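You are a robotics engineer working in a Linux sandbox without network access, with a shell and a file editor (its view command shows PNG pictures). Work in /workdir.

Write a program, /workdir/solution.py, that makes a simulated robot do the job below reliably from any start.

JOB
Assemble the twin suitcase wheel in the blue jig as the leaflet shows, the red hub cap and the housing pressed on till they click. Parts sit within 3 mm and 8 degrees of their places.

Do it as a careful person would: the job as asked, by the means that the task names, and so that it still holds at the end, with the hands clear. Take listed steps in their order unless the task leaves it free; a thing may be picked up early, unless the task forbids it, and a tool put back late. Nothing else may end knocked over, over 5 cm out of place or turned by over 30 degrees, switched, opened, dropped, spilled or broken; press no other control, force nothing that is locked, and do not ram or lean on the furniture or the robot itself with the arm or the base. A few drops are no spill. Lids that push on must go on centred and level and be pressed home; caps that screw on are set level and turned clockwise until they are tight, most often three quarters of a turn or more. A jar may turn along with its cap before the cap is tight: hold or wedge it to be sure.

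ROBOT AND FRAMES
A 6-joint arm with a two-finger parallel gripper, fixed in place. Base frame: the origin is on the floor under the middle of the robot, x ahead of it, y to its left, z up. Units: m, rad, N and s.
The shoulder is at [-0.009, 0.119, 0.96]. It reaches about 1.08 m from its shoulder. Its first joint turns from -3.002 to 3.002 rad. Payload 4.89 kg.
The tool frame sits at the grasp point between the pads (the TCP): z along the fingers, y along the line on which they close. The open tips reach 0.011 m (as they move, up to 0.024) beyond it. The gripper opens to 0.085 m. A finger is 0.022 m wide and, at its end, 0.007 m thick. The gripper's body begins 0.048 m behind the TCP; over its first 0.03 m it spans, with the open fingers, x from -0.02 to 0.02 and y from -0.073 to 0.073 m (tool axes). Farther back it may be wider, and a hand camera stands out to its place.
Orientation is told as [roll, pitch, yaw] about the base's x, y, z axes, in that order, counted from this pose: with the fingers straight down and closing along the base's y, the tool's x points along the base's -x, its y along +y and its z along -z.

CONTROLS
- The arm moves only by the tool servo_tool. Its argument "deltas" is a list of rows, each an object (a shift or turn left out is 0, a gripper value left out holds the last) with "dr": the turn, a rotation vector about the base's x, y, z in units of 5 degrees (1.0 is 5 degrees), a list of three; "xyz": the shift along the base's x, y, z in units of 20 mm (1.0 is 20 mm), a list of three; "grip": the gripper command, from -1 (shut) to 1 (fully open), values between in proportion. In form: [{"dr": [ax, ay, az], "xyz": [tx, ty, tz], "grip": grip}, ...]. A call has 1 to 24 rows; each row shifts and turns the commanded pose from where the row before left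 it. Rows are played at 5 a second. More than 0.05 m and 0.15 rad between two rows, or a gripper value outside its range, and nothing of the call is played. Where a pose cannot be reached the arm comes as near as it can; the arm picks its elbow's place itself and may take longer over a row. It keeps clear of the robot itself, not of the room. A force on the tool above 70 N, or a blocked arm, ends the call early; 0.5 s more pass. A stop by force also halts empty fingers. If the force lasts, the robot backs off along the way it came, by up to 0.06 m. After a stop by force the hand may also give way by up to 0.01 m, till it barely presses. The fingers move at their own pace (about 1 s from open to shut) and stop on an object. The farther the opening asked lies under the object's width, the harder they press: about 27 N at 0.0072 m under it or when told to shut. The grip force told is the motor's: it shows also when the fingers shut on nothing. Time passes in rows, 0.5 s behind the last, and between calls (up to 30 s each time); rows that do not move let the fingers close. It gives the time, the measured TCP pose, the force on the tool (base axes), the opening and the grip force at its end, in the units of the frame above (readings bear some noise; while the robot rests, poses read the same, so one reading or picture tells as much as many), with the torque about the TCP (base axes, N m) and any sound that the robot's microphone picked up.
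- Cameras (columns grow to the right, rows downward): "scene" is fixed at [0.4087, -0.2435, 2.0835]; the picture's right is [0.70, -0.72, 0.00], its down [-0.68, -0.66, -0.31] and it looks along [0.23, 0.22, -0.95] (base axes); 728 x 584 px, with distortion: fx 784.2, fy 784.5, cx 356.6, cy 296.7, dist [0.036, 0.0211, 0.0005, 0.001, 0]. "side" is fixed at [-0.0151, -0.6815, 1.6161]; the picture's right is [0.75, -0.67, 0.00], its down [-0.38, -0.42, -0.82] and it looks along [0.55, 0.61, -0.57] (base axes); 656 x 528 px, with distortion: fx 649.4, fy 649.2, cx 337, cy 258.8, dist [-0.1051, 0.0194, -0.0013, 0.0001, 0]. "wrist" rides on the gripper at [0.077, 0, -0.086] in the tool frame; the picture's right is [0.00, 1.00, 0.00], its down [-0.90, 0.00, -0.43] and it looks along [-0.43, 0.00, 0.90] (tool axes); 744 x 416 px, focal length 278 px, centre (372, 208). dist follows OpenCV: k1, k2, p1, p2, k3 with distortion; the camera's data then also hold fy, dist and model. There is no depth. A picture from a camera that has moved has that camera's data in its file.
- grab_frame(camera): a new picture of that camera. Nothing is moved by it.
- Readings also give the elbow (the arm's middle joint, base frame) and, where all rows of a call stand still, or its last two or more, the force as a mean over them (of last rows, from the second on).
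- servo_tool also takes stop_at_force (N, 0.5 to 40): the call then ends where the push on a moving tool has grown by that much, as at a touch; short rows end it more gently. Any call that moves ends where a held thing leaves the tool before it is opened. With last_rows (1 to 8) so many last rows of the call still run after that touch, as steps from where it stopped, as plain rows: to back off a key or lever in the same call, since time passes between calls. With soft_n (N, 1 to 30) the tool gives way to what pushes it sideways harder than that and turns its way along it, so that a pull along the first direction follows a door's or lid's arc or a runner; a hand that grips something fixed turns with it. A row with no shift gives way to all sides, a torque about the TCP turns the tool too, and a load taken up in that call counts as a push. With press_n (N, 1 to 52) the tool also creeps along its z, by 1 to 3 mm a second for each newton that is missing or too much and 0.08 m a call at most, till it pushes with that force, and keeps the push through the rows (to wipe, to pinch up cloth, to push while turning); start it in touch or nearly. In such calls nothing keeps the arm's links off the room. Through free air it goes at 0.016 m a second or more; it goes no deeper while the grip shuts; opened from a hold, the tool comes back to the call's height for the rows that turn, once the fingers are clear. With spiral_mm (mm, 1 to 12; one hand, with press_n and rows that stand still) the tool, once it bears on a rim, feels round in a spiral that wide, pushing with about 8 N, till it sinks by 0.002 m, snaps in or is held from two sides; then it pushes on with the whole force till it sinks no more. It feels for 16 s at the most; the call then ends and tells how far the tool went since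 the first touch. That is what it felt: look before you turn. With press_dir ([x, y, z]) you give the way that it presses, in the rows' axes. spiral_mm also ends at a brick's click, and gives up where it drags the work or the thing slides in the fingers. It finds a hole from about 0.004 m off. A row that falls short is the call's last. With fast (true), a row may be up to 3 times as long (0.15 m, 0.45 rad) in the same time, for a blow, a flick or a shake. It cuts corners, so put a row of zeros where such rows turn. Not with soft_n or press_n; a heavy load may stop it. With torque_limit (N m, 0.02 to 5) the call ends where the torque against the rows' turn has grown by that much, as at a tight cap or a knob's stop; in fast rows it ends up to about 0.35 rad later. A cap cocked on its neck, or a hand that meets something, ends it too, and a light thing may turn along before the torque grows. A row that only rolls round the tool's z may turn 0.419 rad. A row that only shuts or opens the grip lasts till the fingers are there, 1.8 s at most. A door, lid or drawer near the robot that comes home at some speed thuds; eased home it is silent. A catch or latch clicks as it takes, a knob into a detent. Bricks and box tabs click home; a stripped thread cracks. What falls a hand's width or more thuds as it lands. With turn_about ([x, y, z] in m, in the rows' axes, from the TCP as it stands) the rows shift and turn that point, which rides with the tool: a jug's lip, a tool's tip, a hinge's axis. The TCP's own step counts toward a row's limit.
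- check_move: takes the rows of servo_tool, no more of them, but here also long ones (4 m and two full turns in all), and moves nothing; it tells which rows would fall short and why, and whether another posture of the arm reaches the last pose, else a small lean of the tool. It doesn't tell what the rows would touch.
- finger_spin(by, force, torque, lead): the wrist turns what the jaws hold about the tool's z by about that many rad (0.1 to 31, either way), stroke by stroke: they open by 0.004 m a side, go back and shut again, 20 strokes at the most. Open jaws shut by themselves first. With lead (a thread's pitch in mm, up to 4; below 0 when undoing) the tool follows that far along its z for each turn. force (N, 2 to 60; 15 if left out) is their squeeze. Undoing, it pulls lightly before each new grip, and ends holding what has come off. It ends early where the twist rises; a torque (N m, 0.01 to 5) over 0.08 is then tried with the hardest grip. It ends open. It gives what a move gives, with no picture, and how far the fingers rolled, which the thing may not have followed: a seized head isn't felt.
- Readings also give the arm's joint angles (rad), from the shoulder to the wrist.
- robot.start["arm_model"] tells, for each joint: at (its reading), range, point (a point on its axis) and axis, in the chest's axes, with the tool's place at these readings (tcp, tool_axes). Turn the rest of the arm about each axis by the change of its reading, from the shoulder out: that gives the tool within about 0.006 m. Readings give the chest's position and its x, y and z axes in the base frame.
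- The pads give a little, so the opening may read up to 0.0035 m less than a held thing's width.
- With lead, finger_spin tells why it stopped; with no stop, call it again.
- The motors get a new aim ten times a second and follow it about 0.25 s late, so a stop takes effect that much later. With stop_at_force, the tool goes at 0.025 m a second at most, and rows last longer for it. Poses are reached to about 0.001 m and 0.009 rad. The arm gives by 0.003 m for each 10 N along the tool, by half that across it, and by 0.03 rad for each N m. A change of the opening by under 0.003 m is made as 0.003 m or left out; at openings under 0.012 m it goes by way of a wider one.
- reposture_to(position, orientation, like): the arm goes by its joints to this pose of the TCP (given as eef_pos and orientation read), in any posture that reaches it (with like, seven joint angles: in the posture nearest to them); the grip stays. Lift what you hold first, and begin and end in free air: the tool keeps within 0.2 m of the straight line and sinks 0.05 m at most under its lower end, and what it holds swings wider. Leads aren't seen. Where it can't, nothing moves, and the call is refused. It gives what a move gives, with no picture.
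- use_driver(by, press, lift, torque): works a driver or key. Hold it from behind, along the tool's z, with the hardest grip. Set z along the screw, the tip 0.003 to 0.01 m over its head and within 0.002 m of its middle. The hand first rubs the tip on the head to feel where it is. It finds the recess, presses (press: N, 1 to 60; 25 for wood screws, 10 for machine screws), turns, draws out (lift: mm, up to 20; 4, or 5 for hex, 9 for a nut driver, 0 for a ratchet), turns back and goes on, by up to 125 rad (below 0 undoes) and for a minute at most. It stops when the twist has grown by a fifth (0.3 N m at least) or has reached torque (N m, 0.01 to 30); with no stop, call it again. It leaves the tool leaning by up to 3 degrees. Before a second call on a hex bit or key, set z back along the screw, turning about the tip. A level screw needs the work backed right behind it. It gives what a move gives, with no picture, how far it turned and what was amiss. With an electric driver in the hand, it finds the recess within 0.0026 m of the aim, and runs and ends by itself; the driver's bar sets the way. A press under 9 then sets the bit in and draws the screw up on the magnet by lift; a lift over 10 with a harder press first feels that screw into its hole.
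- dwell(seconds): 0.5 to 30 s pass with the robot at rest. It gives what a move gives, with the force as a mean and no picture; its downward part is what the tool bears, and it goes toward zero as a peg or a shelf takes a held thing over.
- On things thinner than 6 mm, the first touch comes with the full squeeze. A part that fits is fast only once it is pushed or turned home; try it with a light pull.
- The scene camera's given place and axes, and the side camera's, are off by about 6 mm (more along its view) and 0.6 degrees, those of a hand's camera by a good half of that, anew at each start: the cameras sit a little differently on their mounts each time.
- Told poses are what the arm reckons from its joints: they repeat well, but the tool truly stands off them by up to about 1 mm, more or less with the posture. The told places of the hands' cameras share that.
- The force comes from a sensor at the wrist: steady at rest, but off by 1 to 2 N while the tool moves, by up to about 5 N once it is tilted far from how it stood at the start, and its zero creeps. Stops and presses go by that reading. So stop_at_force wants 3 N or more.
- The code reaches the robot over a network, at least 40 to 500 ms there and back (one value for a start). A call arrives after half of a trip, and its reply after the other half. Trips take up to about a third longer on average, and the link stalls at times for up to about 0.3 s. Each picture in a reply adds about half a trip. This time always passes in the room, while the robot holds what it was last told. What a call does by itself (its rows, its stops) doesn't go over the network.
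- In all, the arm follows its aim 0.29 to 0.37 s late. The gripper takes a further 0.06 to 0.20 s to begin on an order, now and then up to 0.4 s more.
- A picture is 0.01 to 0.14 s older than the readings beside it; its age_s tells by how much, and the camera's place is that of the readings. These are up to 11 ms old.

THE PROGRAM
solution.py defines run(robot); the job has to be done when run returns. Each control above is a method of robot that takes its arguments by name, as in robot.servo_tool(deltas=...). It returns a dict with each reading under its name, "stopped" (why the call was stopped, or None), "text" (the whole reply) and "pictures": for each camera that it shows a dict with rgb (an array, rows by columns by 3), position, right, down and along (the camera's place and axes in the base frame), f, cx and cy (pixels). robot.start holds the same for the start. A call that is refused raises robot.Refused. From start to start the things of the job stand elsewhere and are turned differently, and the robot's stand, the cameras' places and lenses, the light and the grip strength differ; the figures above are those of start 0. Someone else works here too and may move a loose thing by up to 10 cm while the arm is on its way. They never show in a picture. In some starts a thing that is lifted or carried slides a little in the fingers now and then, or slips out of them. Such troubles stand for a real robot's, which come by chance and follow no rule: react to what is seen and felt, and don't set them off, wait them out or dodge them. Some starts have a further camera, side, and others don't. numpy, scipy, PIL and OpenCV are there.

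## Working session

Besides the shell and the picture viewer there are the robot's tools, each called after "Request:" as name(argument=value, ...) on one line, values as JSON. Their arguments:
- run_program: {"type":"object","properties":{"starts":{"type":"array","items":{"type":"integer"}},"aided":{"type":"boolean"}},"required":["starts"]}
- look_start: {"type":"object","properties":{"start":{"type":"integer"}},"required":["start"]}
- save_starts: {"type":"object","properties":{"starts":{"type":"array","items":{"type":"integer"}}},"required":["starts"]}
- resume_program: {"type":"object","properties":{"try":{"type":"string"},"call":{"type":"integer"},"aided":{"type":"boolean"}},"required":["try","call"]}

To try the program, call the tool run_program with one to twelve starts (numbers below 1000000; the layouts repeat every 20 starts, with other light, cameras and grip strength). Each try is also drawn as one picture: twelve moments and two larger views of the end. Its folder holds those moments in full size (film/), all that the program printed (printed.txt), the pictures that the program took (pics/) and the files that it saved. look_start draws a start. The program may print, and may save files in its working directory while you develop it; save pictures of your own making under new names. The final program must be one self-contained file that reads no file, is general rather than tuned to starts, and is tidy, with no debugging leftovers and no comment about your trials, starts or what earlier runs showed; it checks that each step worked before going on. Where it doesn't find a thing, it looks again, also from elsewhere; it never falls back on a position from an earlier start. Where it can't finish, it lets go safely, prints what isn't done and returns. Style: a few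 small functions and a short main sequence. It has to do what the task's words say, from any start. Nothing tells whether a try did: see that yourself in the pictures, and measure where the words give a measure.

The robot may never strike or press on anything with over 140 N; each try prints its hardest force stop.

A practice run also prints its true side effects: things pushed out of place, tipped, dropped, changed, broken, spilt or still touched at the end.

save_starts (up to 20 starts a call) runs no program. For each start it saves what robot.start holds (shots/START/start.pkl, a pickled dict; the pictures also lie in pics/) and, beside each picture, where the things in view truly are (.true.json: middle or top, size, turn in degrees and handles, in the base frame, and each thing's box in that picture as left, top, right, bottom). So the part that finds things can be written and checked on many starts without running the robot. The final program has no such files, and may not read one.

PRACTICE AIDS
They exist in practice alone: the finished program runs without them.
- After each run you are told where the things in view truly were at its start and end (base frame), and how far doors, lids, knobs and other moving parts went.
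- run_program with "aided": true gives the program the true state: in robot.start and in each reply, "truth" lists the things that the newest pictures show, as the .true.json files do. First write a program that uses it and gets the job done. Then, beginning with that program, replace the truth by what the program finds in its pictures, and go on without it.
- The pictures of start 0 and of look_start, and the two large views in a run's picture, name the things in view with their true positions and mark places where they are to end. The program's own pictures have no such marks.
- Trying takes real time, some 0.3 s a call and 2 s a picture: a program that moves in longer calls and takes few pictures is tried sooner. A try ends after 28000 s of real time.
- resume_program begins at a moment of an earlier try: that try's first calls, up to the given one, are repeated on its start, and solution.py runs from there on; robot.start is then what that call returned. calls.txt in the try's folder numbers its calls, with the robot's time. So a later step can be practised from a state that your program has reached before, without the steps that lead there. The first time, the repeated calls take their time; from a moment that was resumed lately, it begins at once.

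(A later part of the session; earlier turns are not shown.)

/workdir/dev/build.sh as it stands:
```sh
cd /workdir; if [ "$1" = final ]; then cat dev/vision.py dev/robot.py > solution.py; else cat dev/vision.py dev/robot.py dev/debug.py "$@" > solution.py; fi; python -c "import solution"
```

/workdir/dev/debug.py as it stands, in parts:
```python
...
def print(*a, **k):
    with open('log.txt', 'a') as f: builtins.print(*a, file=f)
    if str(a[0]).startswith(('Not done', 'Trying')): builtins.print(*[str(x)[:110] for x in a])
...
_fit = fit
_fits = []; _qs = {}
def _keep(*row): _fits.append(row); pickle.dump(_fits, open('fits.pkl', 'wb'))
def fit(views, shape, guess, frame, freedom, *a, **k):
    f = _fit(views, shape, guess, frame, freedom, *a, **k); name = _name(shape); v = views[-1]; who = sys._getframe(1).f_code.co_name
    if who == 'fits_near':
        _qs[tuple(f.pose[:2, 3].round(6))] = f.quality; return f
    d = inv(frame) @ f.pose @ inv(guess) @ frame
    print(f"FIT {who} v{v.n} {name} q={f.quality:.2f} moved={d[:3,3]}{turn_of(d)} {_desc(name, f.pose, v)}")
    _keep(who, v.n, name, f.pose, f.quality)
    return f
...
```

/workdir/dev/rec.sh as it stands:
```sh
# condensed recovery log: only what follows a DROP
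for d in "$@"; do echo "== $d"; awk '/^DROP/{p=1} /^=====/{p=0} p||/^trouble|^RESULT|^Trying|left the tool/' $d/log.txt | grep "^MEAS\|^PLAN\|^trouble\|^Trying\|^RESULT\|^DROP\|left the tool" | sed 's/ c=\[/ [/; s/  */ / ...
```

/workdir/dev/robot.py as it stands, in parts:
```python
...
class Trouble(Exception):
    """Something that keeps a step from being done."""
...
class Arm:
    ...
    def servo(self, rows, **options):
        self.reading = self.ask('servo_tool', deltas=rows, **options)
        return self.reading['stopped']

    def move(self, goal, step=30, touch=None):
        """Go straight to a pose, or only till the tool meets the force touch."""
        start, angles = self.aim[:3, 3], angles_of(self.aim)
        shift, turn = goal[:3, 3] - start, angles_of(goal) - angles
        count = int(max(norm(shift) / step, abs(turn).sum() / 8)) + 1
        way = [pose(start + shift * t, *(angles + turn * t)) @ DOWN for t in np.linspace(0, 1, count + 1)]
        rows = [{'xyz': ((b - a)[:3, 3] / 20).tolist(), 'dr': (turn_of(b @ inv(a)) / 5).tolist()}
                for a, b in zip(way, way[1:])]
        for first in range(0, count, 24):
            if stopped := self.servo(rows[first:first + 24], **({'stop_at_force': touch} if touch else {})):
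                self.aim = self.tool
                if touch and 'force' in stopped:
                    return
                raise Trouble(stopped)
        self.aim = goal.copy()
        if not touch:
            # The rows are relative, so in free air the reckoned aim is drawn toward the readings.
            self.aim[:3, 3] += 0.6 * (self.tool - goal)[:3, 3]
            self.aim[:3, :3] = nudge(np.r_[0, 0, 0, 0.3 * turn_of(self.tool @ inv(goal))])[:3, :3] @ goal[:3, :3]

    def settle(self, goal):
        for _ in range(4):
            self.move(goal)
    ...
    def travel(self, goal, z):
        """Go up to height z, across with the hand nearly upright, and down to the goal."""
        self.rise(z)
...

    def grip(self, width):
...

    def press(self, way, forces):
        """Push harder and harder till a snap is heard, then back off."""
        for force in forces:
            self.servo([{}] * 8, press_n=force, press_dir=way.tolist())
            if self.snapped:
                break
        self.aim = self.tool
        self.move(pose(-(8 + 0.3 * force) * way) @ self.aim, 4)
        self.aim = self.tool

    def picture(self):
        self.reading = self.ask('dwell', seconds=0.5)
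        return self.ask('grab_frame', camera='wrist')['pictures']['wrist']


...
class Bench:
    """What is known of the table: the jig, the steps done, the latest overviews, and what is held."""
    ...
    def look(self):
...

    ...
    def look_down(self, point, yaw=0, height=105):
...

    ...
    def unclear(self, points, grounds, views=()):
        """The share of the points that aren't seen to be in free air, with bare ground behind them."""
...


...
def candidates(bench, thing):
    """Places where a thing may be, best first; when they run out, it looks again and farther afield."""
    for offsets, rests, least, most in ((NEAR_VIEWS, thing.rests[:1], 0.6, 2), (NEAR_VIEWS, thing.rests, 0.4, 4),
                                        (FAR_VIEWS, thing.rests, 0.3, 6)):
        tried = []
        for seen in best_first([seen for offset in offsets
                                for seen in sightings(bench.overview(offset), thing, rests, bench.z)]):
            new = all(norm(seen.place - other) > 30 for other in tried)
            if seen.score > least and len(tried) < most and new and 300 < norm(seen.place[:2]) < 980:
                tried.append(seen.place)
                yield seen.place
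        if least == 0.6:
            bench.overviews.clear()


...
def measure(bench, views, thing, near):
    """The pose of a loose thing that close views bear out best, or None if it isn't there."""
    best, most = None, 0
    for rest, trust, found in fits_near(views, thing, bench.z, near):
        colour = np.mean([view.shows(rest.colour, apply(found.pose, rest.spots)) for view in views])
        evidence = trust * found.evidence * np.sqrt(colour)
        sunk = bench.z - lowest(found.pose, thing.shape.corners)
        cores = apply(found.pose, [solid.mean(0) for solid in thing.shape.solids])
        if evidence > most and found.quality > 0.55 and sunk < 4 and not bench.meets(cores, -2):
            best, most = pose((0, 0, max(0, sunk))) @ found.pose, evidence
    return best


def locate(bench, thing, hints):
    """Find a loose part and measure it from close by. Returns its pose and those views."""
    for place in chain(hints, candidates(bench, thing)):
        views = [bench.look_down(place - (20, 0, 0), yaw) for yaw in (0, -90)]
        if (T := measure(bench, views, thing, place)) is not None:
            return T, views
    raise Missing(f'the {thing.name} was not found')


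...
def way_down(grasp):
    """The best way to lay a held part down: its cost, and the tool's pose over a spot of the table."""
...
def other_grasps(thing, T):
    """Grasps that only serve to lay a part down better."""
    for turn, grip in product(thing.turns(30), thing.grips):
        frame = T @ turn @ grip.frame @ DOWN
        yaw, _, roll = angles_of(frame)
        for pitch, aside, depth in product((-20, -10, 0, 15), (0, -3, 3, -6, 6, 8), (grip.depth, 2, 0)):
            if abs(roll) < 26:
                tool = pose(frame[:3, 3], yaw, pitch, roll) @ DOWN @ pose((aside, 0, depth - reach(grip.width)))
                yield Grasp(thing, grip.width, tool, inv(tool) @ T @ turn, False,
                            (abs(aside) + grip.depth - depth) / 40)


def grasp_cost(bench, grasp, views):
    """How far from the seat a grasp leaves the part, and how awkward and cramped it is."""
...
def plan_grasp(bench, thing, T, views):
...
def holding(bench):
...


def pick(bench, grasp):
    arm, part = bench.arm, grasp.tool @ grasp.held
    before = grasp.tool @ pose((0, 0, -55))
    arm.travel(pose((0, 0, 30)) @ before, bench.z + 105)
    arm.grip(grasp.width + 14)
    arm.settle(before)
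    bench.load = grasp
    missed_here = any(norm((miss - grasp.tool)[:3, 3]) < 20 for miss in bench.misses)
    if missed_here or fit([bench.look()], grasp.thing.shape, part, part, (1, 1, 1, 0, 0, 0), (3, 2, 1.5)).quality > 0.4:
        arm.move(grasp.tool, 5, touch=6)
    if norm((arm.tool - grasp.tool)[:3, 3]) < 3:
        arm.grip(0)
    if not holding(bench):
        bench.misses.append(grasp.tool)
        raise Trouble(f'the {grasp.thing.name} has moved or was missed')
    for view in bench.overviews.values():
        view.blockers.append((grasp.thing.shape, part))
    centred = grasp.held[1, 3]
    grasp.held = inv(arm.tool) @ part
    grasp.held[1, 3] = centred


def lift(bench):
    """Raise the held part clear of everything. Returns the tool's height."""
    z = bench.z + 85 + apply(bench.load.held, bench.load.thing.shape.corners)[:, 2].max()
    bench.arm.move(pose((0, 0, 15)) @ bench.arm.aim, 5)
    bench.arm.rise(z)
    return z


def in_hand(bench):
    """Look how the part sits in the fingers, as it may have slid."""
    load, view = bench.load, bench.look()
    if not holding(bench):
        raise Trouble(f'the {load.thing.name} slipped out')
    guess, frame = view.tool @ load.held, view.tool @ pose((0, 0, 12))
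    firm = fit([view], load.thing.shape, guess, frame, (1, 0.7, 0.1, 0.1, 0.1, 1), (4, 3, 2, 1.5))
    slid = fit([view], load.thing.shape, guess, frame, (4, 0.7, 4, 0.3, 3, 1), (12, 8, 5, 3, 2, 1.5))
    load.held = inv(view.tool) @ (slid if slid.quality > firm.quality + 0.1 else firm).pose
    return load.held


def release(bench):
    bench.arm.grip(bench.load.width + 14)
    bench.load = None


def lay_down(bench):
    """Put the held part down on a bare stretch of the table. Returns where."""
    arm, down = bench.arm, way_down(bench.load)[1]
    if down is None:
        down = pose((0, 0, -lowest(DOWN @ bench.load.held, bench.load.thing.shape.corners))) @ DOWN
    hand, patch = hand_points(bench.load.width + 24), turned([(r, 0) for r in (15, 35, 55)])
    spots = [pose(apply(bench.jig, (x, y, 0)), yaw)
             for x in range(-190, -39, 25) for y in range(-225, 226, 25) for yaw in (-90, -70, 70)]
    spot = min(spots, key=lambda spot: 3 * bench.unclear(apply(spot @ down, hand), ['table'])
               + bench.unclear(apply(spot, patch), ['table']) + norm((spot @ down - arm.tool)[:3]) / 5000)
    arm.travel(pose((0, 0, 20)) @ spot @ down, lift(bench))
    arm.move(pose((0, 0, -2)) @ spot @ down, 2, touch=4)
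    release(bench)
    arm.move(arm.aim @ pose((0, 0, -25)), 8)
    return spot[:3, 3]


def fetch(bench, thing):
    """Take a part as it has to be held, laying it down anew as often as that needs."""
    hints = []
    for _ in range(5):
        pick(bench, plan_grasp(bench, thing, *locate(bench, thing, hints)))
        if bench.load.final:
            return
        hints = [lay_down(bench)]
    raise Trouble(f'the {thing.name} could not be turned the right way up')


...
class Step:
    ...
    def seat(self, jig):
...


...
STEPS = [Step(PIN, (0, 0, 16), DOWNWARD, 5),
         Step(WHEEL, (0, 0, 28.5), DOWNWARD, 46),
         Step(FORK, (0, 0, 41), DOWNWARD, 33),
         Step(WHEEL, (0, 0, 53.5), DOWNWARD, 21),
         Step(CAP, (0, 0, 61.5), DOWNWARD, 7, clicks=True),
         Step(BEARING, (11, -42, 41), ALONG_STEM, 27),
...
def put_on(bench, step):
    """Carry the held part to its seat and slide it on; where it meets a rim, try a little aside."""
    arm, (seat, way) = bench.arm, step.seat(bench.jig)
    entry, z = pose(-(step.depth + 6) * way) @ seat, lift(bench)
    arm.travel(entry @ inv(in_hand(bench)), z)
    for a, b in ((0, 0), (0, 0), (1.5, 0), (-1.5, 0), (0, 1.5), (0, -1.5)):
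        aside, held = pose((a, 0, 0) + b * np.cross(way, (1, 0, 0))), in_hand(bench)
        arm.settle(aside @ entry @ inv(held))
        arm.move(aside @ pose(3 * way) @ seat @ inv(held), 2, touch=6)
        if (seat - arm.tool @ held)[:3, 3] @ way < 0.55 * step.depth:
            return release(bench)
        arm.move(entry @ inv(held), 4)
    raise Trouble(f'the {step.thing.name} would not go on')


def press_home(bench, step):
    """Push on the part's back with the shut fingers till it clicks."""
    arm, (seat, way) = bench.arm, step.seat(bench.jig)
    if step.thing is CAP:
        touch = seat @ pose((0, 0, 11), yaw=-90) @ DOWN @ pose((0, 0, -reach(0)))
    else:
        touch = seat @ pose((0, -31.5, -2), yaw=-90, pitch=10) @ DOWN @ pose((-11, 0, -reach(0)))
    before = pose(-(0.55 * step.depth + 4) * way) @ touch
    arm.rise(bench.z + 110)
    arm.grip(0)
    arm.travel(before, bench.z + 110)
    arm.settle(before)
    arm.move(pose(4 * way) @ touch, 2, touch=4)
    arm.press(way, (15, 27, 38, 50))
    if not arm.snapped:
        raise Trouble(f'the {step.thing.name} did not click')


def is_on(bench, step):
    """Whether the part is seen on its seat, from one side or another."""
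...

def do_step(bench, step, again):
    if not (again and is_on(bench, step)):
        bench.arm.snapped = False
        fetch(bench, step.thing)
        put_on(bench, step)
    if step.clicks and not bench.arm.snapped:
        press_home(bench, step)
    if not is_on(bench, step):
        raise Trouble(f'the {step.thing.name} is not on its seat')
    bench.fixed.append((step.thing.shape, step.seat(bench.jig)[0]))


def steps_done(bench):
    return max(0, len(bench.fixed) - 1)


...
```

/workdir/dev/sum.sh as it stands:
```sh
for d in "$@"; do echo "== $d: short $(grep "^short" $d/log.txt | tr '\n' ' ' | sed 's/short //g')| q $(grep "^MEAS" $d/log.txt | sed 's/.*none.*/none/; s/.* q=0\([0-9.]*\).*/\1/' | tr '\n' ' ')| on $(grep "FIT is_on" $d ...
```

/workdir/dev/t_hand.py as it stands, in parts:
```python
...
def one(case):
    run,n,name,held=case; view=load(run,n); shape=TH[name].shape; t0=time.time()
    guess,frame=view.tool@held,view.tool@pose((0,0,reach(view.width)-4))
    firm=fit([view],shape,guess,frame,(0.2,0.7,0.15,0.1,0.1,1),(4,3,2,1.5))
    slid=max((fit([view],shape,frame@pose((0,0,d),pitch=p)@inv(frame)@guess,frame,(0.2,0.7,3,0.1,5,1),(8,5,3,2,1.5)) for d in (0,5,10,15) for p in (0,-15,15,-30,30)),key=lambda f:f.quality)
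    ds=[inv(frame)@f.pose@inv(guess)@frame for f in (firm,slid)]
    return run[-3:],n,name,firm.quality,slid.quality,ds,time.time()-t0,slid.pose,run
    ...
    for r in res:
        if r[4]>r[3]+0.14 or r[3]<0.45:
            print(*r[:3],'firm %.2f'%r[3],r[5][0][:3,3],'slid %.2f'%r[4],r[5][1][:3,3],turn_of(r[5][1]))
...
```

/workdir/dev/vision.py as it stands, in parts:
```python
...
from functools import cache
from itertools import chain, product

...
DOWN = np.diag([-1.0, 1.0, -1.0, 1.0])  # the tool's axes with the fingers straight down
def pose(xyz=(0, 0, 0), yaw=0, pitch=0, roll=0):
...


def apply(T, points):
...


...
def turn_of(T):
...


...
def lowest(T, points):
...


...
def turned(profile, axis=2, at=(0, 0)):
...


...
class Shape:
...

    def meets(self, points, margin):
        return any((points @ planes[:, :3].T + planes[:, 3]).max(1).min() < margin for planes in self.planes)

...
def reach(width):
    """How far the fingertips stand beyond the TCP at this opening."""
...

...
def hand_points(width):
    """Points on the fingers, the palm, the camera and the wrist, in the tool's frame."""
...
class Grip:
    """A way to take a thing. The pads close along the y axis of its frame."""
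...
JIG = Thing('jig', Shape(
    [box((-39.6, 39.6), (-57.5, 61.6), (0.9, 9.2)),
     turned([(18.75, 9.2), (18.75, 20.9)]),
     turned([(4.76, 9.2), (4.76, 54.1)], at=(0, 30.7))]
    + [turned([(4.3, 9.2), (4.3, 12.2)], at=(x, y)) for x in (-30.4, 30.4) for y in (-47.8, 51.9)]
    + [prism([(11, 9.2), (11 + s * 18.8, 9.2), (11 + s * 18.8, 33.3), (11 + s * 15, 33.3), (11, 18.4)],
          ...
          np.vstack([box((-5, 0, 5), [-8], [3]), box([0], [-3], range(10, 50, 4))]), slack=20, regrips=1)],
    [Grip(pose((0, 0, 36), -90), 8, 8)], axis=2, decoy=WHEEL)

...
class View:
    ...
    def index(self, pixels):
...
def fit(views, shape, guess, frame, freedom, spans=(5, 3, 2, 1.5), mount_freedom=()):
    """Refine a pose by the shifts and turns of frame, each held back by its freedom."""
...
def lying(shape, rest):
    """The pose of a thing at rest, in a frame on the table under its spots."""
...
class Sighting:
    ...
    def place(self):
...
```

```bash
cd /workdir && sed -i 's/if r\[4\]>r\[3\]+0.14 or r\[3\]<0.45:/if r[4]>r[3]-0.05 and (abs(r[5][1][2,3])>1.5 or norm(turn_of(r[5][1]))>6):/; s/for d in (0,5,10,15) for p in (0,-15,15,-30,30)/for d in range(0,25,4) for p in (0,-15,15)/' dev/t_hand.py && python dev/t_hand.py | tail -n +7
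```

```text
t41 41 hub cap firm 0.88 [ 0.2 -0.2  0. ] slid 0.91 [ 0.6 -0.2 -0. ] [-0.  -7.4 -0. ]
t43 34 hub cap firm 0.87 [0.3 0.3 0.1] slid 0.90 [0.5 0.3 0.7] [-0. -9. -0.]
t43 39 thrust bearing firm 0.34 [0.6 0.6 0.3] slid 0.71 [ 0.  -0.   5.1] [ 0.1 -0.1  0.4]
101 43 hub cap firm 0.82 [-0.  0. -0.] slid 0.98 [ 0.6  0.1 -0.4] [  0.  -10.8   0. ]
101 44 hub cap firm 0.94 [ 0.1 -1.  -0. ] slid 0.94 [ 0.5 -0.9  0.2] [ 0.  -8.7  0. ]
104 39 hub cap firm 0.89 [0.2 0.5 0.1] slid 0.95 [0.3 0.5 0.9] [  0.  -11.3   0. ]
106 74 housing firm 0.21 [0.1 0.9 0. ] slid 0.80 [-4.8 -0.3 21.8] [ 0.1  1.1 -0.4]
106 75 housing firm 0.22 [0.2 0.9 0.1] slid 0.81 [-4.6 -0.2 21.5] [ 0.1  1.5 -0.3]
106 76 housing firm 0.21 [0.1 1.  0. ] slid 0.82 [-4.7 -0.1 21.8] [ 0.1  1.3 -0.6]
106 77 housing firm 0.22 [0.1 0.9 0. ] slid 0.83 [-4.9 -0.2 21.8] [ 0.1  0.9 -0.6]
106 78 housing firm 0.23 [0.1 0.6 0. ] slid 0.81 [-4.8 -0.6 21.4] [ 0.1  1.2 -0.4]
106 79 housing firm 0.21 [0.2 0.7 0.1] slid 0.81 [-4.8 -0.6 21.1] [-0.   1.5  0.2]
109 38 hub cap firm 0.96 [-0.  0. -0.] slid 0.91 [0.1 0.1 0.4] [ 0.  -9.3  0. ]
109 39 hub cap firm 0.87 [-0.   0.3 -0.1] slid 0.90 [ 0.5  0.3 -0.1] [ 0.  -8.9  0. ]
```

```bash
cd /workdir && cat > solution.py <<'EOF'
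def run(robot):
    r = robot.grab_frame(camera='wrist')
    print(robot.start['eef_pos'], [(t['centre'], t['yaw'], t['tilt']) for t in r['truth'] if 'housing' in t['name']])
EOF
```

```text
(no output)
```

Request:
resume_program(try="016_start106", call=344, aided=true)

```text
start 106: the program ran to its end; ended at 574 s after 1 calls; force stops 0; side effects: sw housing is still touched; picture: runs/019_start106/film.png
truly, at the start (base frame, m): axle pin middle [0.684, 0.187, 0.766], turned 143.0 degrees; suitcase wheel middle [0.512, 0.131, 0.746], turned -83.0 degrees; suitcase wheel middle [0.761, 0.126, 0.746], turned -138.0 degrees; wheel fork middle [0.747, -0.187, 0.768], turned -27.0 degrees; thrust bearing middle [0.677, -0.146, 0.763], turned -27.0 degrees; hub cap middle [0.795, 0.27, 0.746], turned 134.0 degrees; wheel housing middle [0.554, -0.099, 0.76], turned 20.0 degrees; fork rest middle [0.713, -0.164, 0.751], turned -117.0 degrees
truly, at the end (base frame, m): axle pin middle [0.67, 0.06, 0.782], turned 53.0 degrees; suitcase wheel middle [0.67, 0.061, 0.794], turned 154.0 degrees; suitcase wheel middle [0.67, 0.061, 0.769], turned 132.0 degrees; wheel fork middle [0.678, 0.034, 0.781], turned 0.0 degrees; thrust bearing middle [0.681, 0.019, 0.781], turned 0.0 degrees; hub cap middle [0.67, 0.061, 0.807], turned 44.0 degrees; wheel housing middle [0.68, -0.029, 0.76], turned 0.0 degrees; fork rest middle [0.713, -0.164, 0.751], turned -117.0 degrees; leaflet middle [0.975, 0.097, 0.873], turned -100.0 degrees
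truly, parts that move: stapler arm turns from 0 (shut) to 9 (open) degrees: -0 at the start, -0 to -0 on the way, -0 at the end; white card box inner wall turns from 90 (shut) to 0 (open) degrees: -0 at the start, -0 to -0 on the way, -0 at the end; white card box wall top turns from 90 (shut) to 0 (open) degrees: -0 at the start, -0 to -0 on the way, -0 at the end; white card box right front ear turns from 90 (shut) to 0 (open) degrees: -0 at the start, -0 to -0 on the way, -0 at the end; white card box front wall turns from 90 (shut) to 0 (open) degrees: -0 at the start, -0 to -0 on the way, -0 at the end
[0.6803, -0.0224, 0.7962] [([0.68, -0.029, 0.76], 0.0, 90)]
```

```bash
cd /workdir && python - <<'EOF'
s=open('dev/robot.py').read()
def rep(a,b,count=1):
    global s
    assert a in s,a
    s=s.replace(a,b)
def between(a,b,new):
    global s
    i=s.index(a); j=s.index(b,i); s=s[:i]+new+s[j:]

between('    def press(self, way, forces):','    def picture(self):','''    def press(self, way, forces, most):
        """Push harder and harder till a snap is heard or the tool has gone that far, then back off."""
        start = self.tool
        for force in forces:
            self.servo([{}] * 8, press_n=force, press_dir=way.tolist())
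            if self.snapped or (self.tool - start)[:3, 3] @ way > most:
                break
        self.aim = self.tool
        self.move(pose(-(8 + 0.3 * force) * way) @ self.aim, 4)
        self.aim = self.tool

''')
rep('''    def meets(self, points, margin):
        return any(shape''','''    def within_reach(self, point):
        return 300 < norm(point[:2]) < 980 and (point[:2] - self.jig[:2, 3] < (230, 420)).all()

    def meets(self, points, margin):
        return any(shape''')
rep("and new and 300 < norm(seen.place[:2]) < 980:","and new and bench.within_reach(seen.place):")
rep("if evidence > most and found.quality > 0.55 and sunk < 4 and not bench.meets(cores, -2):",
    "if evidence > most and found.quality > 0.47 and colour > 0.3 and sunk < 4 and not bench.meets(cores, -2):")
rep("views = [bench.look_down(place - (20, 0, 0), yaw) for yaw in (0, -90)]","views = [bench.look_down(place - (40, 0, 0), yaw) for yaw in (80, 0, -80)]")
rep("z = bench.z + 85 + apply","z = bench.z + 95 + apply")
between('def in_hand(bench):','def release(bench):','''def in_hand(bench):
    """Look how the part sits in the fingers, as it may have slid down or swung between them."""
    load, view = bench.load, bench.look()
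    if not holding(bench):
        raise Trouble(f'the {load.thing.name} slipped out')
    shape, guess, pads = load.thing.shape, view.tool @ load.held, view.tool @ pose((0, 0, reach(load.width) - 4))
    firm = fit([view], shape, guess, pads, (0.2, 0.7, 0.15, 0.1, 0.1, 1), (4, 3, 2, 1.5))
    slid = max((fit([view], shape, pads @ pose((0, 0, down), pitch=swing) @ inv(pads) @ guess, pads,
                    (0.2, 0.7, 3, 0.1, 5, 1), (8, 5, 3, 2, 1.5))
                for down in range(0, 25, 4) for swing in (0, -15, 15)), key=lambda found: found.quality)
    sunk = (inv(pads) @ slid.pose @ inv(guess) @ pads)[2, 3]
    has_slid = slid.quality > max(0.45, firm.quality + (0 if abs(sunk) > 1.5 else 0.25))
    load.held = inv(view.tool) @ (slid if has_slid else firm).pose
    if has_slid and sunk > 8:
        raise Trouble(f'the {load.thing.name} has slid too far in the fingers')
    return load.held


''')
between('def lay_down(bench):','def fetch(bench, thing):','''def bare_spots(bench, down):
    """Places to lay the held part down in the tool pose down, the roomiest first and well apart."""
    hand = apply(pose((0, 0, -12)) @ down, hand_points(bench.load.width + 24))
    hand, patch = hand[hand[:, 2] < 80].clip((-np.inf, -np.inf, 0)), turned([(r, 0) for r in (15, 35, 55)])

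    def cost(spot):
        return (3 * bench.unclear(apply(spot, hand), ['table']) + bench.unclear(apply(spot, patch), ['table'])
                + bench.meets(apply(spot, hand), 15) + norm((spot @ down - bench.arm.tool)[:3]) / 5000)

    spots = sorted((pose(apply(bench.jig, (x, y, 0)), yaw) for x in range(-190, -39, 25)
                    for y in range(-225, 226, 25) for yaw in (-90, -65, -40, 40)), key=cost)
    while spots:
        yield spots[0]
        spots = [spot for spot in spots if norm((spot - spots[0])[:3, 3]) > 60]


def lay_down(bench):
    """Put the held part down on a bare stretch of the table, feeling for it. Returns where."""
    arm, down = bench.arm, way_down(bench.load)[1]
    if down is None:
        down = pose((0, 0, -lowest(DOWN @ bench.load.held, bench.load.thing.shape.corners))) @ DOWN
    for spot in islice(bare_spots(bench, down), 3):
        z = lift(bench)
        arm.travel(pose((0, 0, z - (spot @ down)[2, 3])) @ spot @ down, z)
        if not arm.move(pose((0, 0, 10)) @ spot @ down, 10, touch=5):
            arm.move(pose((0, 0, -2)) @ spot @ down, 2, touch=4)
            break
    release(bench)
    arm.move(arm.aim @ pose((0, 0, -25)), 8)
    return spot[:3, 3]


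''')
rep('''        """Go straight to a pose, or only till the tool meets the force touch."""''','''        """Go straight to a pose, or only till the tool meets the force touch. Returns whether it met that."""''')
rep('''                if touch and 'force' in stopped:
                    return
''','''                if touch and 'force' in stopped:
                    return True
''')
rep('''[:3, :3] @ goal[:3, :3]

    def settle''','''[:3, :3] @ goal[:3, :3]
        return False

    def settle''')
rep('''    entry, z = pose(-(step.depth + 6) * way) @ seat, lift(bench)
    arm.travel(entry @ inv(in_hand(bench)), z)
''','''    entry = pose(-(step.depth + 6) * way) @ seat
    arm.travel(pose((0, 0, 25)) @ entry @ inv(bench.load.held), lift(bench))
    arm.move(entry @ inv(in_hand(bench)), 8)
''')
rep("@ way < 0.55 * step.depth:","@ way < min(0.55 * step.depth, 6):")
rep('''    before = pose(-(0.55 * step.depth + 4) * way) @ touch
''','''    before = pose(-10 * way) @ touch
''')
rep("arm.press(way, (15, 27, 38, 50))","arm.press(way, (15, 27, 38, 50), 12)")
between('def do_step(bench, step, again):','def steps_done','''def do_step(bench, step, again):
    if not (again and is_on(bench, step)):
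        bench.arm.snapped = False
        fetch(bench, step.thing)
        put_on(bench, step)
        check(bench, step)
    if step.clicks and not bench.arm.snapped:
        press_home(bench, step)
        check(bench, step)
    bench.fixed.append((step.thing.shape, step.seat(bench.jig)[0]))


''')
rep('''def do_step(bench, step, again):''','''def check(bench, step):
    if not is_on(bench, step):
        raise Trouble(f'the {step.thing.name} is not on its seat')


def do_step(bench, step, again):''')
open('dev/robot.py','w').write(s)
s=open('dev/vision.py').read()
rep("import chain, product","import chain, islice, product")
open('dev/vision.py','w').write(s)
s=open('dev/debug.py').read()
rep("    d = inv(frame) @ f.pose","    if who == '<genexpr>':\n        _slid.append(f); return f\n    d = inv(frame) @ f.pose")
rep("_fits = []; _qs = {}","_fits = []; _qs = {}; _slid = []")
s+='''_in_hand = in_hand
def in_hand(bench):
    _slid.clear(); old = bench.load.held
    try: return _in_hand(bench)
    finally:
        if _slid:
            f = max(_slid, key=lambda f: f.quality)
            if np.allclose(inv(bench.arm.tool) @ f.pose, bench.load.held): print(f'SLID q={f.quality:.2f}', (bench.load.held - old)[:3, 3], turn_of(bench.load.held @ inv(old)))
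'''
open('dev/debug.py','w').write(s)
EOF
sed -i 's/grep "left the tool/grep "^SLID\\|^Trying\\|left the tool/' dev/sum.sh; sed -i 's/^ORDER, DROPS.*/ORDER, DROPS = (0,), 2/' dev/exp_rec.py; sh dev/build.sh dev/exp_rec.py
```

```text
(no output)
```

Request:
run_program(starts=[116,117,118,119], aided=true)

```text
start 116: the program ran to its end; ended at 350 s after 202 calls; force stops 0; side effects: none; picture: runs/020_start116/film.png
truly, at the start (base frame, m): axle pin middle [0.86, 0.068, 0.766], turned 64.0 degrees; suitcase wheel middle [0.621, 0.151, 0.746], turned 55.0 degrees; suitcase wheel middle [0.886, 0.226, 0.746], turned 97.0 degrees; wheel fork middle [0.831, -0.062, 0.768], turned 3.0 degrees; thrust bearing middle [0.75, -0.061, 0.763], turned 3.0 degrees; hub cap middle [0.913, 0.029, 0.746], turned -177.0 degrees; wheel housing middle [0.641, 0.035, 0.76], turned 21.0 degrees
truly, at the end (base frame, m): axle pin middle [0.832, 0.1, 0.748], turned 35.0 degrees; suitcase wheel middle [0.621, 0.151, 0.746], turned 55.0 degrees; suitcase wheel middle [0.886, 0.226, 0.746], turned 97.0 degrees; wheel fork middle [0.831, -0.062, 0.768], turned 3.0 degrees; thrust bearing middle [0.75, -0.061, 0.763], turned 3.0 degrees; hub cap middle [0.913, 0.029, 0.746], turned -177.0 degrees; wheel housing middle [0.641, 0.035, 0.76], turned 21.0 degrees; fork rest middle [0.79, -0.059, 0.751], turned -87.0 degrees; leaflet middle [1.077, 0.126, 0.873], turned -99.0 degrees

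start 117: the program ran to its end; ended at 915 s after 403 calls; force stops 0; side effects: none; picture: runs/020_start117/film.png
truly, at the start (base frame, m): axle pin middle [0.649, 0.12, 0.766], turned 148.0 degrees; suitcase wheel middle [0.529, 0.013, 0.746], turned 43.0 degrees; suitcase wheel middle [0.563, -0.101, 0.746], turned 18.0 degrees; wheel fork middle [0.706, -0.208, 0.768], turned 8.0 degrees; thrust bearing middle [0.624, -0.214, 0.763], turned 8.0 degrees; hub cap middle [0.485, -0.092, 0.746], turned -80.0 degrees; wheel housing middle [0.483, -0.17, 0.76], turned -2.0 degrees; fork rest middle [0.664, -0.209, 0.751], turned -82.0 degrees
truly, at the end (base frame, m): axle pin middle [0.58, 0.185, 0.766], turned -41.0 degrees; suitcase wheel middle [0.529, 0.013, 0.746], turned 43.0 degrees; suitcase wheel middle [0.563, -0.101, 0.746], turned 18.0 degrees; wheel fork middle [0.706, -0.208, 0.768], turned 8.0 degrees; thrust bearing middle [0.624, -0.214, 0.763], turned 8.0 degrees; hub cap middle [0.485, -0.092, 0.746], turned -80.0 degrees; wheel housing middle [0.483, -0.17, 0.76], turned -2.0 degrees; roll of webbing middle [0.54, 0.455, 0.75], turned -90.0 degrees; packet of rings middle [0.665, 0.45, 0.75], turned 4.0 degrees; fork rest middle [0.664, -0.209, 0.751], turned -82.0 degrees; white card box inner wall middle [0.635, 0.589, 0.741], turned to -0.0 degrees (shut 90.0, open 0.0); leaflet middle [0.935, -0.101, 0.873], turned -95.0 degrees
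truly, parts that move: stapler arm turns from 0 (shut) to 9 (open) degrees: -0 at the start, -0 to -0 on the way, -0 at the end; white card box inner wall turns from 90 (shut) to 0 (open) degrees: -0 at the start, -0 to -0 on the way, -0 at the end; white card box wall top turns from 90 (shut) to 0 (open) degrees: -0 at the start, -0 to -0 on the way, -0 at the end; white card box front wall turns from 90 (shut) to 0 (open) degrees: -0 at the start, -0 to -0 on the way, -0 at the end; white card box left front ear turns from 90 (shut) to 0 (open) degrees: -0 at the start, -0 to -0 on the way, -0 at the end

start 118: the program ran to its end; ended at 472 s after 227 calls; force stops 0; side effects: none; picture: runs/020_start118/film.png
truly, at the start (base frame, m): axle pin middle [0.742, -0.022, 0.766], turned 137.0 degrees; suitcase wheel middle [0.699, 0.262, 0.746], turned 157.0 degrees; suitcase wheel middle [0.494, 0.021, 0.746], turned 101.0 degrees; wheel fork middle [0.739, -0.12, 0.768], turned 2.0 degrees; thrust bearing middle [0.657, -0.118, 0.763], turned 2.0 degrees; hub cap middle [0.676, 0.327, 0.746], turned -63.0 degrees; wheel housing middle [0.529, -0.098, 0.76], turned -26.0 degrees; fork rest middle [0.697, -0.116, 0.751], turned -88.0 degrees; leaflet middle [0.922, 0.093, 0.873], turned -87.0 degrees
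truly, at the end (base frame, m): axle pin middle [0.506, 0.161, 0.766], turned 82.0 degrees; suitcase wheel middle [0.699, 0.262, 0.746], turned 157.0 degrees; suitcase wheel middle [0.494, 0.021, 0.746], turned 101.0 degrees; wheel fork middle [0.739, -0.12, 0.768], turned 2.0 degrees; thrust bearing middle [0.657, -0.118, 0.763], turned 2.0 degrees; hub cap middle [0.676, 0.327, 0.746], turned -63.0 degrees; wheel housing middle [0.529, -0.098, 0.76], turned -26.0 degrees; fork rest middle [0.697, -0.116, 0.751], turned -88.0 degrees; roll of webbing middle [0.54, 0.555, 0.75], turned -90.0 degrees; leaflet middle [0.922, 0.093, 0.873], turned -87.0 degrees; packet of rings middle [0.665, 0.55, 0.75], turned 4.0 degrees

start 119: the program ran to its end; ended at 517 s after 293 calls; force stops 0; side effects: none; picture: runs/020_start119/film.png
truly, at the start (base frame, m): axle pin middle [0.676, 0.233, 0.766], turned -70.0 degrees; suitcase wheel middle [0.535, 0.214, 0.746], turned 10.0 degrees; suitcase wheel middle [0.494, 0.067, 0.746], turned 2.0 degrees; wheel fork middle [0.773, -0.013, 0.768], turned 21.0 degrees; thrust bearing middle [0.695, -0.037, 0.763], turned 21.0 degrees; hub cap middle [0.596, 0.328, 0.746], turned 175.0 degrees; wheel housing middle [0.531, -0.03, 0.76], turned -36.0 degrees; fork rest middle [0.733, -0.023, 0.751], turned -69.0 degrees
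truly, at the end (base frame, m): axle pin middle [0.504, 0.334, 0.766], turned 106.0 degrees; suitcase wheel middle [0.535, 0.214, 0.746], turned 10.0 degrees; suitcase wheel middle [0.494, 0.067, 0.746], turned 2.0 degrees; wheel fork middle [0.773, -0.013, 0.768], turned 21.0 degrees; thrust bearing middle [0.695, -0.037, 0.763], turned 21.0 degrees; hub cap middle [0.596, 0.328, 0.746], turned 175.0 degrees; wheel housing middle [0.531, -0.03, 0.76], turned -36.0 degrees; roll of webbing middle [0.54, 0.555, 0.75], turned -90.0 degrees; packet of rings middle [0.665, 0.55, 0.75], turned 4.0 degrees; white card box inner wall middle [0.635, 0.689, 0.741], turned to -0.0 degrees (shut 90.0, open 0.0); white card box wall top middle [0.635, 0.717, 0.741], turned to -0.0 degrees (shut 90.0, open 0.0); white card box left front ear middle [0.518, 0.746, 0.741], turned to -0.0 degrees (shut 90.0, open 0.0); fork rest middle [0.733, -0.023, 0.751], turned -69.0 degrees; white card box front wall middle [0.635, 0.746, 0.741], turned to -0.0 degrees (shut 90.0, open 0.0)
truly, parts that move: white card box inner wall turns from 90 (shut) to 0 (open) degrees: -0 at the start, -0 to -0 on the way, -0 at the end; white card box wall top turns from 90 (shut) to 0 (open) degrees: -0 at the start, -0 to -0 on the way, -0 at the end; white card box left front ear turns from 90 (shut) to 0 (open) degrees: -0 at the start, -0 to -0 on the way, -0 at the end; white card box front wall turns from 90 (shut) to 0 (open) degrees: -0 at the start, -0 to -0 on the way, -0 at the end
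```

```bash
cd /workdir && sh dev/rec.sh runs/020_*
```

```text
== runs/020_start116
 do #59 lift t=100.9 p=[859.3 67.7 889.9] a=[-0.1 -0.3 -0.2] w=0.0 ['heard: thud', 'stopped in row 6: the held thing left the tool']
trouble: stopped in row 6: the held thing left the tool; the commanded pose is now the measured one
trouble: the axle pin lies where the fingers cannot take it
trouble: the axle pin lies where the fingers cannot take it
trouble: the axle pin lies where the fingers cannot take it
trouble: the axle pin lies where the fingers cannot take it
RESULT axle pin FAILED
== runs/020_start117
DROP axle pin
MEAS v26 axle pin q=0.52 [541.8 122.1 748.6] ypr=[118 -180 -81] err=[-0.2 0.1 0.6] tilt=99 low=0.0
PLAN [28 -10 -0] w 8 cost 2.29 down 2.03 [-0 -10 0] off 0.15
trouble: the axle pin has moved or was missed
MEAS v38 axle pin none near [539.9 122.3 753.3] best q=0.47
MEAS v41 axle pin none near [725.3 -223.6 753.3] best q=0.39
MEAS v44 axle pin none near [618 -218.4 746.9] best q=0.34
MEAS v53 axle pin q=0.48 [542.1 122 748.6] ypr=[117 -180 -81] err=[0.1 0 0.6] tilt=99 low=0.0
PLAN [27 15 -0] w 8 cost 2.27 down 2.05 [-0 15 0] off 0.15
MEAS v56 axle pin q=0.56 [531 157.2 748.6] ypr=[23 180 -81] err=[-1 0.2 0.6] tilt=99 low=0.0
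PLAN [113 -20 -0] w 8 cost 1.91 down 1.39 [-0 70 0] off 0.20
trouble: the axle pin has moved or was missed
MEAS v67 axle pin q=0.60 [534.5 158.9 748.6] ypr=[19 180 -81] err=[-0.5 -0.1 0.6] tilt=99 low=0.0
PLAN [-71 -10 0] w 8 cost 2.40 down 2.03 [-0 -10 0] off 0.15
MEAS v70 axle pin q=0.58 [605.5 156.6 748.7] ypr=[0 180 -80] err=[0.5 0.6 0.7] tilt=99 low=0.0
PLAN [90 -20 -0] w 8 cost 1.93 down 1.41 [-0 70 0] off 0.23
MEAS v74 axle pin q=0.87 [606.2 136.3 766.9] ypr=[0 -0 -0] err=[-0.8 0.3 0.9] tilt=0 low=0.0
PLAN [0 -0 -0] w 8 cost 0.18 final
RESULT axle pin recovered, fails 2
DROP axle pin
MEAS v87 axle pin q=0.63 [638.6 122.3 748.8] ypr=[-170 -179 -79] err=[0.6 -0.7 0.8] tilt=99 low=0.0
PLAN [-81 -20 0] w 8 cost 1.85 down 1.41 [-0 70 -0] off 0.20
MEAS v91 axle pin q=0.91 [581.2 184.8 766.9] ypr=[0 -0 -0] err=[0.2 -0.2 0.9] tilt=0 low=0.0
PLAN [0 -0 -0] w 8 cost 0.14 final
RESULT axle pin recovered, fails 0
== runs/020_start118
DROP axle pin
MEAS v26 axle pin q=0.49 [764.7 -29.3 748.3] ypr=[39 180 -81] err=[0.7 0.7 0.3] tilt=99 low=0.0
PLAN [129 -20 -0] w 8 cost 2.52 down 1.39 [-0 70 -0] off 0.20
MEAS v30 axle pin q=0.91 [556.9 108.7 766.7] ypr=[0 -0 0] err=[0.9 0.7 0.7] tilt=0 low=0.0
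PLAN [0 -0 0] w 8 cost 0.18 final
RESULT axle pin recovered, fails 0
DROP axle pin
MEAS v43 axle pin q=0.64 [573.9 104.6 748.4] ypr=[-90 174 -80] err=[0.9 0.6 0.4] tilt=99 low=0.0
PLAN [6 -20 -1] w 8 cost 1.85 down 1.40 [-0 70 0] off 0.20
MEAS v47 axle pin q=0.90 [507.2 158.5 766.7] ypr=[0 -0 -0] err=[0.2 0.5 0.7] tilt=0 low=0.0
PLAN [0 -0 -0] w 8 cost 0.25 final
RESULT axle pin recovered, fails 0
== runs/020_start119
DROP axle pin
MEAS v26 axle pin q=0.67 [639.4 248.1 748 ] ypr=[-144 180 -81] err=[-0.6 0.1 0 ] tilt=99 low=0.0
PLAN [-54 -20 -0] w 8 cost 1.82 down 1.39 [-0 70 -0] off 0.23
MEAS v30 axle pin q=0.92 [531 310.4 766.4] ypr=[-0 -0 -0] err=[-0 0.4 0.4] tilt=0 low=0.0
PLAN [-0 -0 -0] w 8 cost 0.14 final
RESULT axle pin recovered, fails 0
DROP axle pin
MEAS v43 axle pin q=0.63 [553.3 269.2 748 ] ypr=[-141 180 -81] err=[-0.7 0.2 0 ] tilt=99 low=0.0
PLAN [-51 -20 -0] w 8 cost 1.86 down 1.39 [-0 70 -0] off 0.20
 do #190 pick {'grip': 0} t=319.8 p=[542.4 284.7 773.4] a=[-51.1 -20 0.3] w=0.0 ['stopped in row 1: the held thing left the tool']
trouble: the axle pin has moved or was missed
MEAS v55 axle pin q=0.63 [564.8 282.2 748 ] ypr=[-120 180 -81] err=[-0.2 0.2 0 ] tilt=99 low=0.0
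PLAN [-30 -0 -0] w 8 cost 2.22 down 2.00 [-0 0 -0] off 0.15
MEAS v58 axle pin q=0.59 [503.8 329.2 748 ] ypr=[-57 180 -81] err=[-0.2 0.2 0 ] tilt=99 low=0.0
PLAN [33 -20 -0] w 8 cost 2.27 down 1.39 [-0 70 0] off 0.23
MEAS v62 axle pin q=0.92 [506.7 333 766.5] ypr=[-0 -0 -0] err=[-0.3 0 0.5] tilt=0 low=0.1
PLAN [-15 -0 0] w 8 cost 0.22 final
RESULT axle pin recovered, fails 1
```

```bash
cd /workdir && grep "^MEAS\|find_jig" runs/020_start116/log.txt | head -4 | cut -c1-150; grep -h "^FIT pick" runs/01[2-9]*/log.txt runs/02*/log.txt | sed 's/FIT pick v[0-9]* //; s/ moved.*//' | awk -F'q=' '$2<0.56{print}' | sort | tr '\n' ';'; python dev/ov.py 116:21,116:22,116:23 130 100 2
```

```text
FIT find_jig v10 jig q=0.82 moved=[-4.4 -0.5  1.2][-0.   0.  -0.1] c=[769.3 110.  741.2] ypr=[-0.  0. -0.] 
MEAS v13 axle pin q=0.89 c=[859.5  67.6 767.2] ypr=[ 0. -0.  0.] err=[-0.5 -0.4  1.2] tilt=0 low=0.0 5s
MEAS v25 axle pin q=0.60 c=[831.4  99.8 748.9] ypr=[-140.  180.  -81.] err=[-0.6 -0.2  0.9] tilt=99 low=0.0 6s
MEAS v36 axle pin q=0.64 c=[831.3 100.  748.9] ypr=[-139. -180.  -81.] err=[-0.7 -0.   0.9] tilt=99 low=0.0 5s
axle pin q=0.39;axle pin q=0.49;
```

View /workdir/view/a.png

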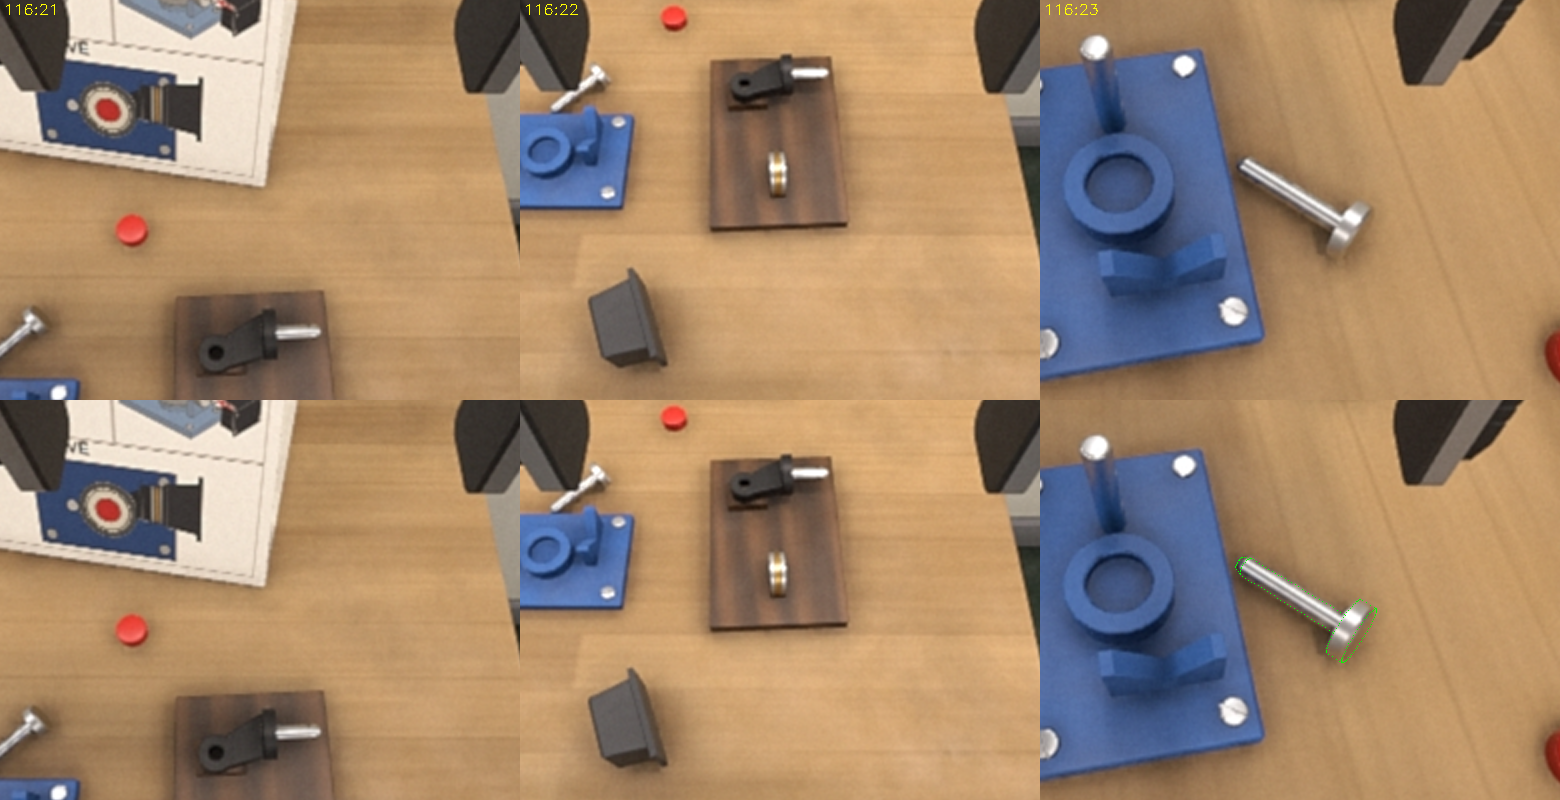

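```bash
cd /workdir && python - <<'EOF'
s=open('dev/vision.py').read()
def rep(a,b):
    global s
    assert a in s,a
    s=s.replace(a,b)
rep("[Grip(pose((0, 0, 36), -90), 8, 8)], axis=2","[Grip(pose((0, 0, z), -90), width, 8) for z, width in ((36, 8), (24, 8), (3, 22))], axis=2")
open('dev/vision.py','w').write(s)
s=open('dev/robot.py').read()
rep("(0, -3, 3, -6, 6, 8), (grip.depth, 2, 0)):","(0, -3, 3, -6, 6, 8), range(5, -1, -1)):")
rep("(abs(aside) + grip.depth - depth) / 40)","abs(aside) / 40 + (5 - depth) ** 2 / 50)")
rep("(3, 2, 1.5)).quality > 0.4:","(3, 2, 1.5)).quality > 0.3:")
open('dev/robot.py','w').write(s)
EOF
cat > dev/t_plan.py <<'EOF'
"""how often the planner finds no grasp for parts lying close to the jig"""
import sys,time; sys.path.insert(0,'/workdir')
src=open('dev/vision.py').read()+open('dev/robot.py').read(); exec(src)
from multiprocessing import Pool
np.set_printoptions(precision=0,suppress=True,linewidth=200)
def one(a):
    k,seed=a; rng=np.random.default_rng(seed); th=STEPS[k].thing
    b=Bench(None); b.fixed=[(JIG.shape,b.jig)]+[(s.thing.shape,s.seat(b.jig)[0]) for s in STEPS[:k]]; b.unclear=lambda *a:0
    rests=[r for r in th.rests if r.slack]; i=rng.integers(len(rests)); rest=rests[i]; yaw=rng.uniform(-180,180); d=rng.uniform(0,2*np.pi); gap=rng.uniform(0,12)
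    for r in range(40,200):
        T=b.jig@pose((r*np.cos(d),r*np.sin(d),-rest.raised),yaw)@lying(th.shape,rest)
        if not b.meets(apply(T,th.shape.points),gap): break
    try: g=plan_grasp(b,th,T,[]); return th.name,i,grasp_cost(b,g,[]),None
    except Trouble: return th.name,i,np.inf,(T[:2,3]-b.jig[:2,3],round(yaw),round(gap))
if __name__=='__main__':
    t0=time.time()
    with Pool(2) as p: res=p.map(one,[(k,s) for k in (0,3,2,4,5,6) for s in range(40)])
    for key in sorted({r[:2] for r in res}):
        rs=[r for r in res if r[:2]==key]; print(*key,f'fail {sum(r[2]==np.inf for r in rs)}/{len(rs)}')
    print(time.time()-t0)
EOF
python dev/t_plan.py
```

```text
axle pin 0 fail 0/15
axle pin 1 fail 1/25
fork 0 fail 0/10
fork 1 fail 0/11
fork 2 fail 0/19
housing 0 fail 0/9
housing 1 fail 0/6
housing 2 fail 0/10
housing 3 fail 0/15
hub cap 0 fail 0/10
hub cap 1 fail 0/11
hub cap 2 fail 0/19
thrust bearing 0 fail 0/15
thrust bearing 1 fail 0/25
wheel 0 fail 0/40
42.432093143463135
```

```bash
cd /workdir && python - <<'EOF'
s=open('dev/robot.py').read()
a="if evidence > most and found.quality > 0.47 and colour > 0.3 and sunk < 4 and not bench.meets(cores, -2):"
assert a in s
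s=s.replace(a,"if evidence > most and found.quality * (1 + colour) > 0.82 and sunk < 4 and not bench.meets(cores, -2):")
open('dev/robot.py','w').write(s)
EOF
sed -i 's/^ORDER, DROPS.*/ORDER, DROPS = (0, 2, 4, 5, 6), 1/' dev/exp_rec.py; sh dev/build.sh dev/exp_rec.py
```

```text
(no output)
```

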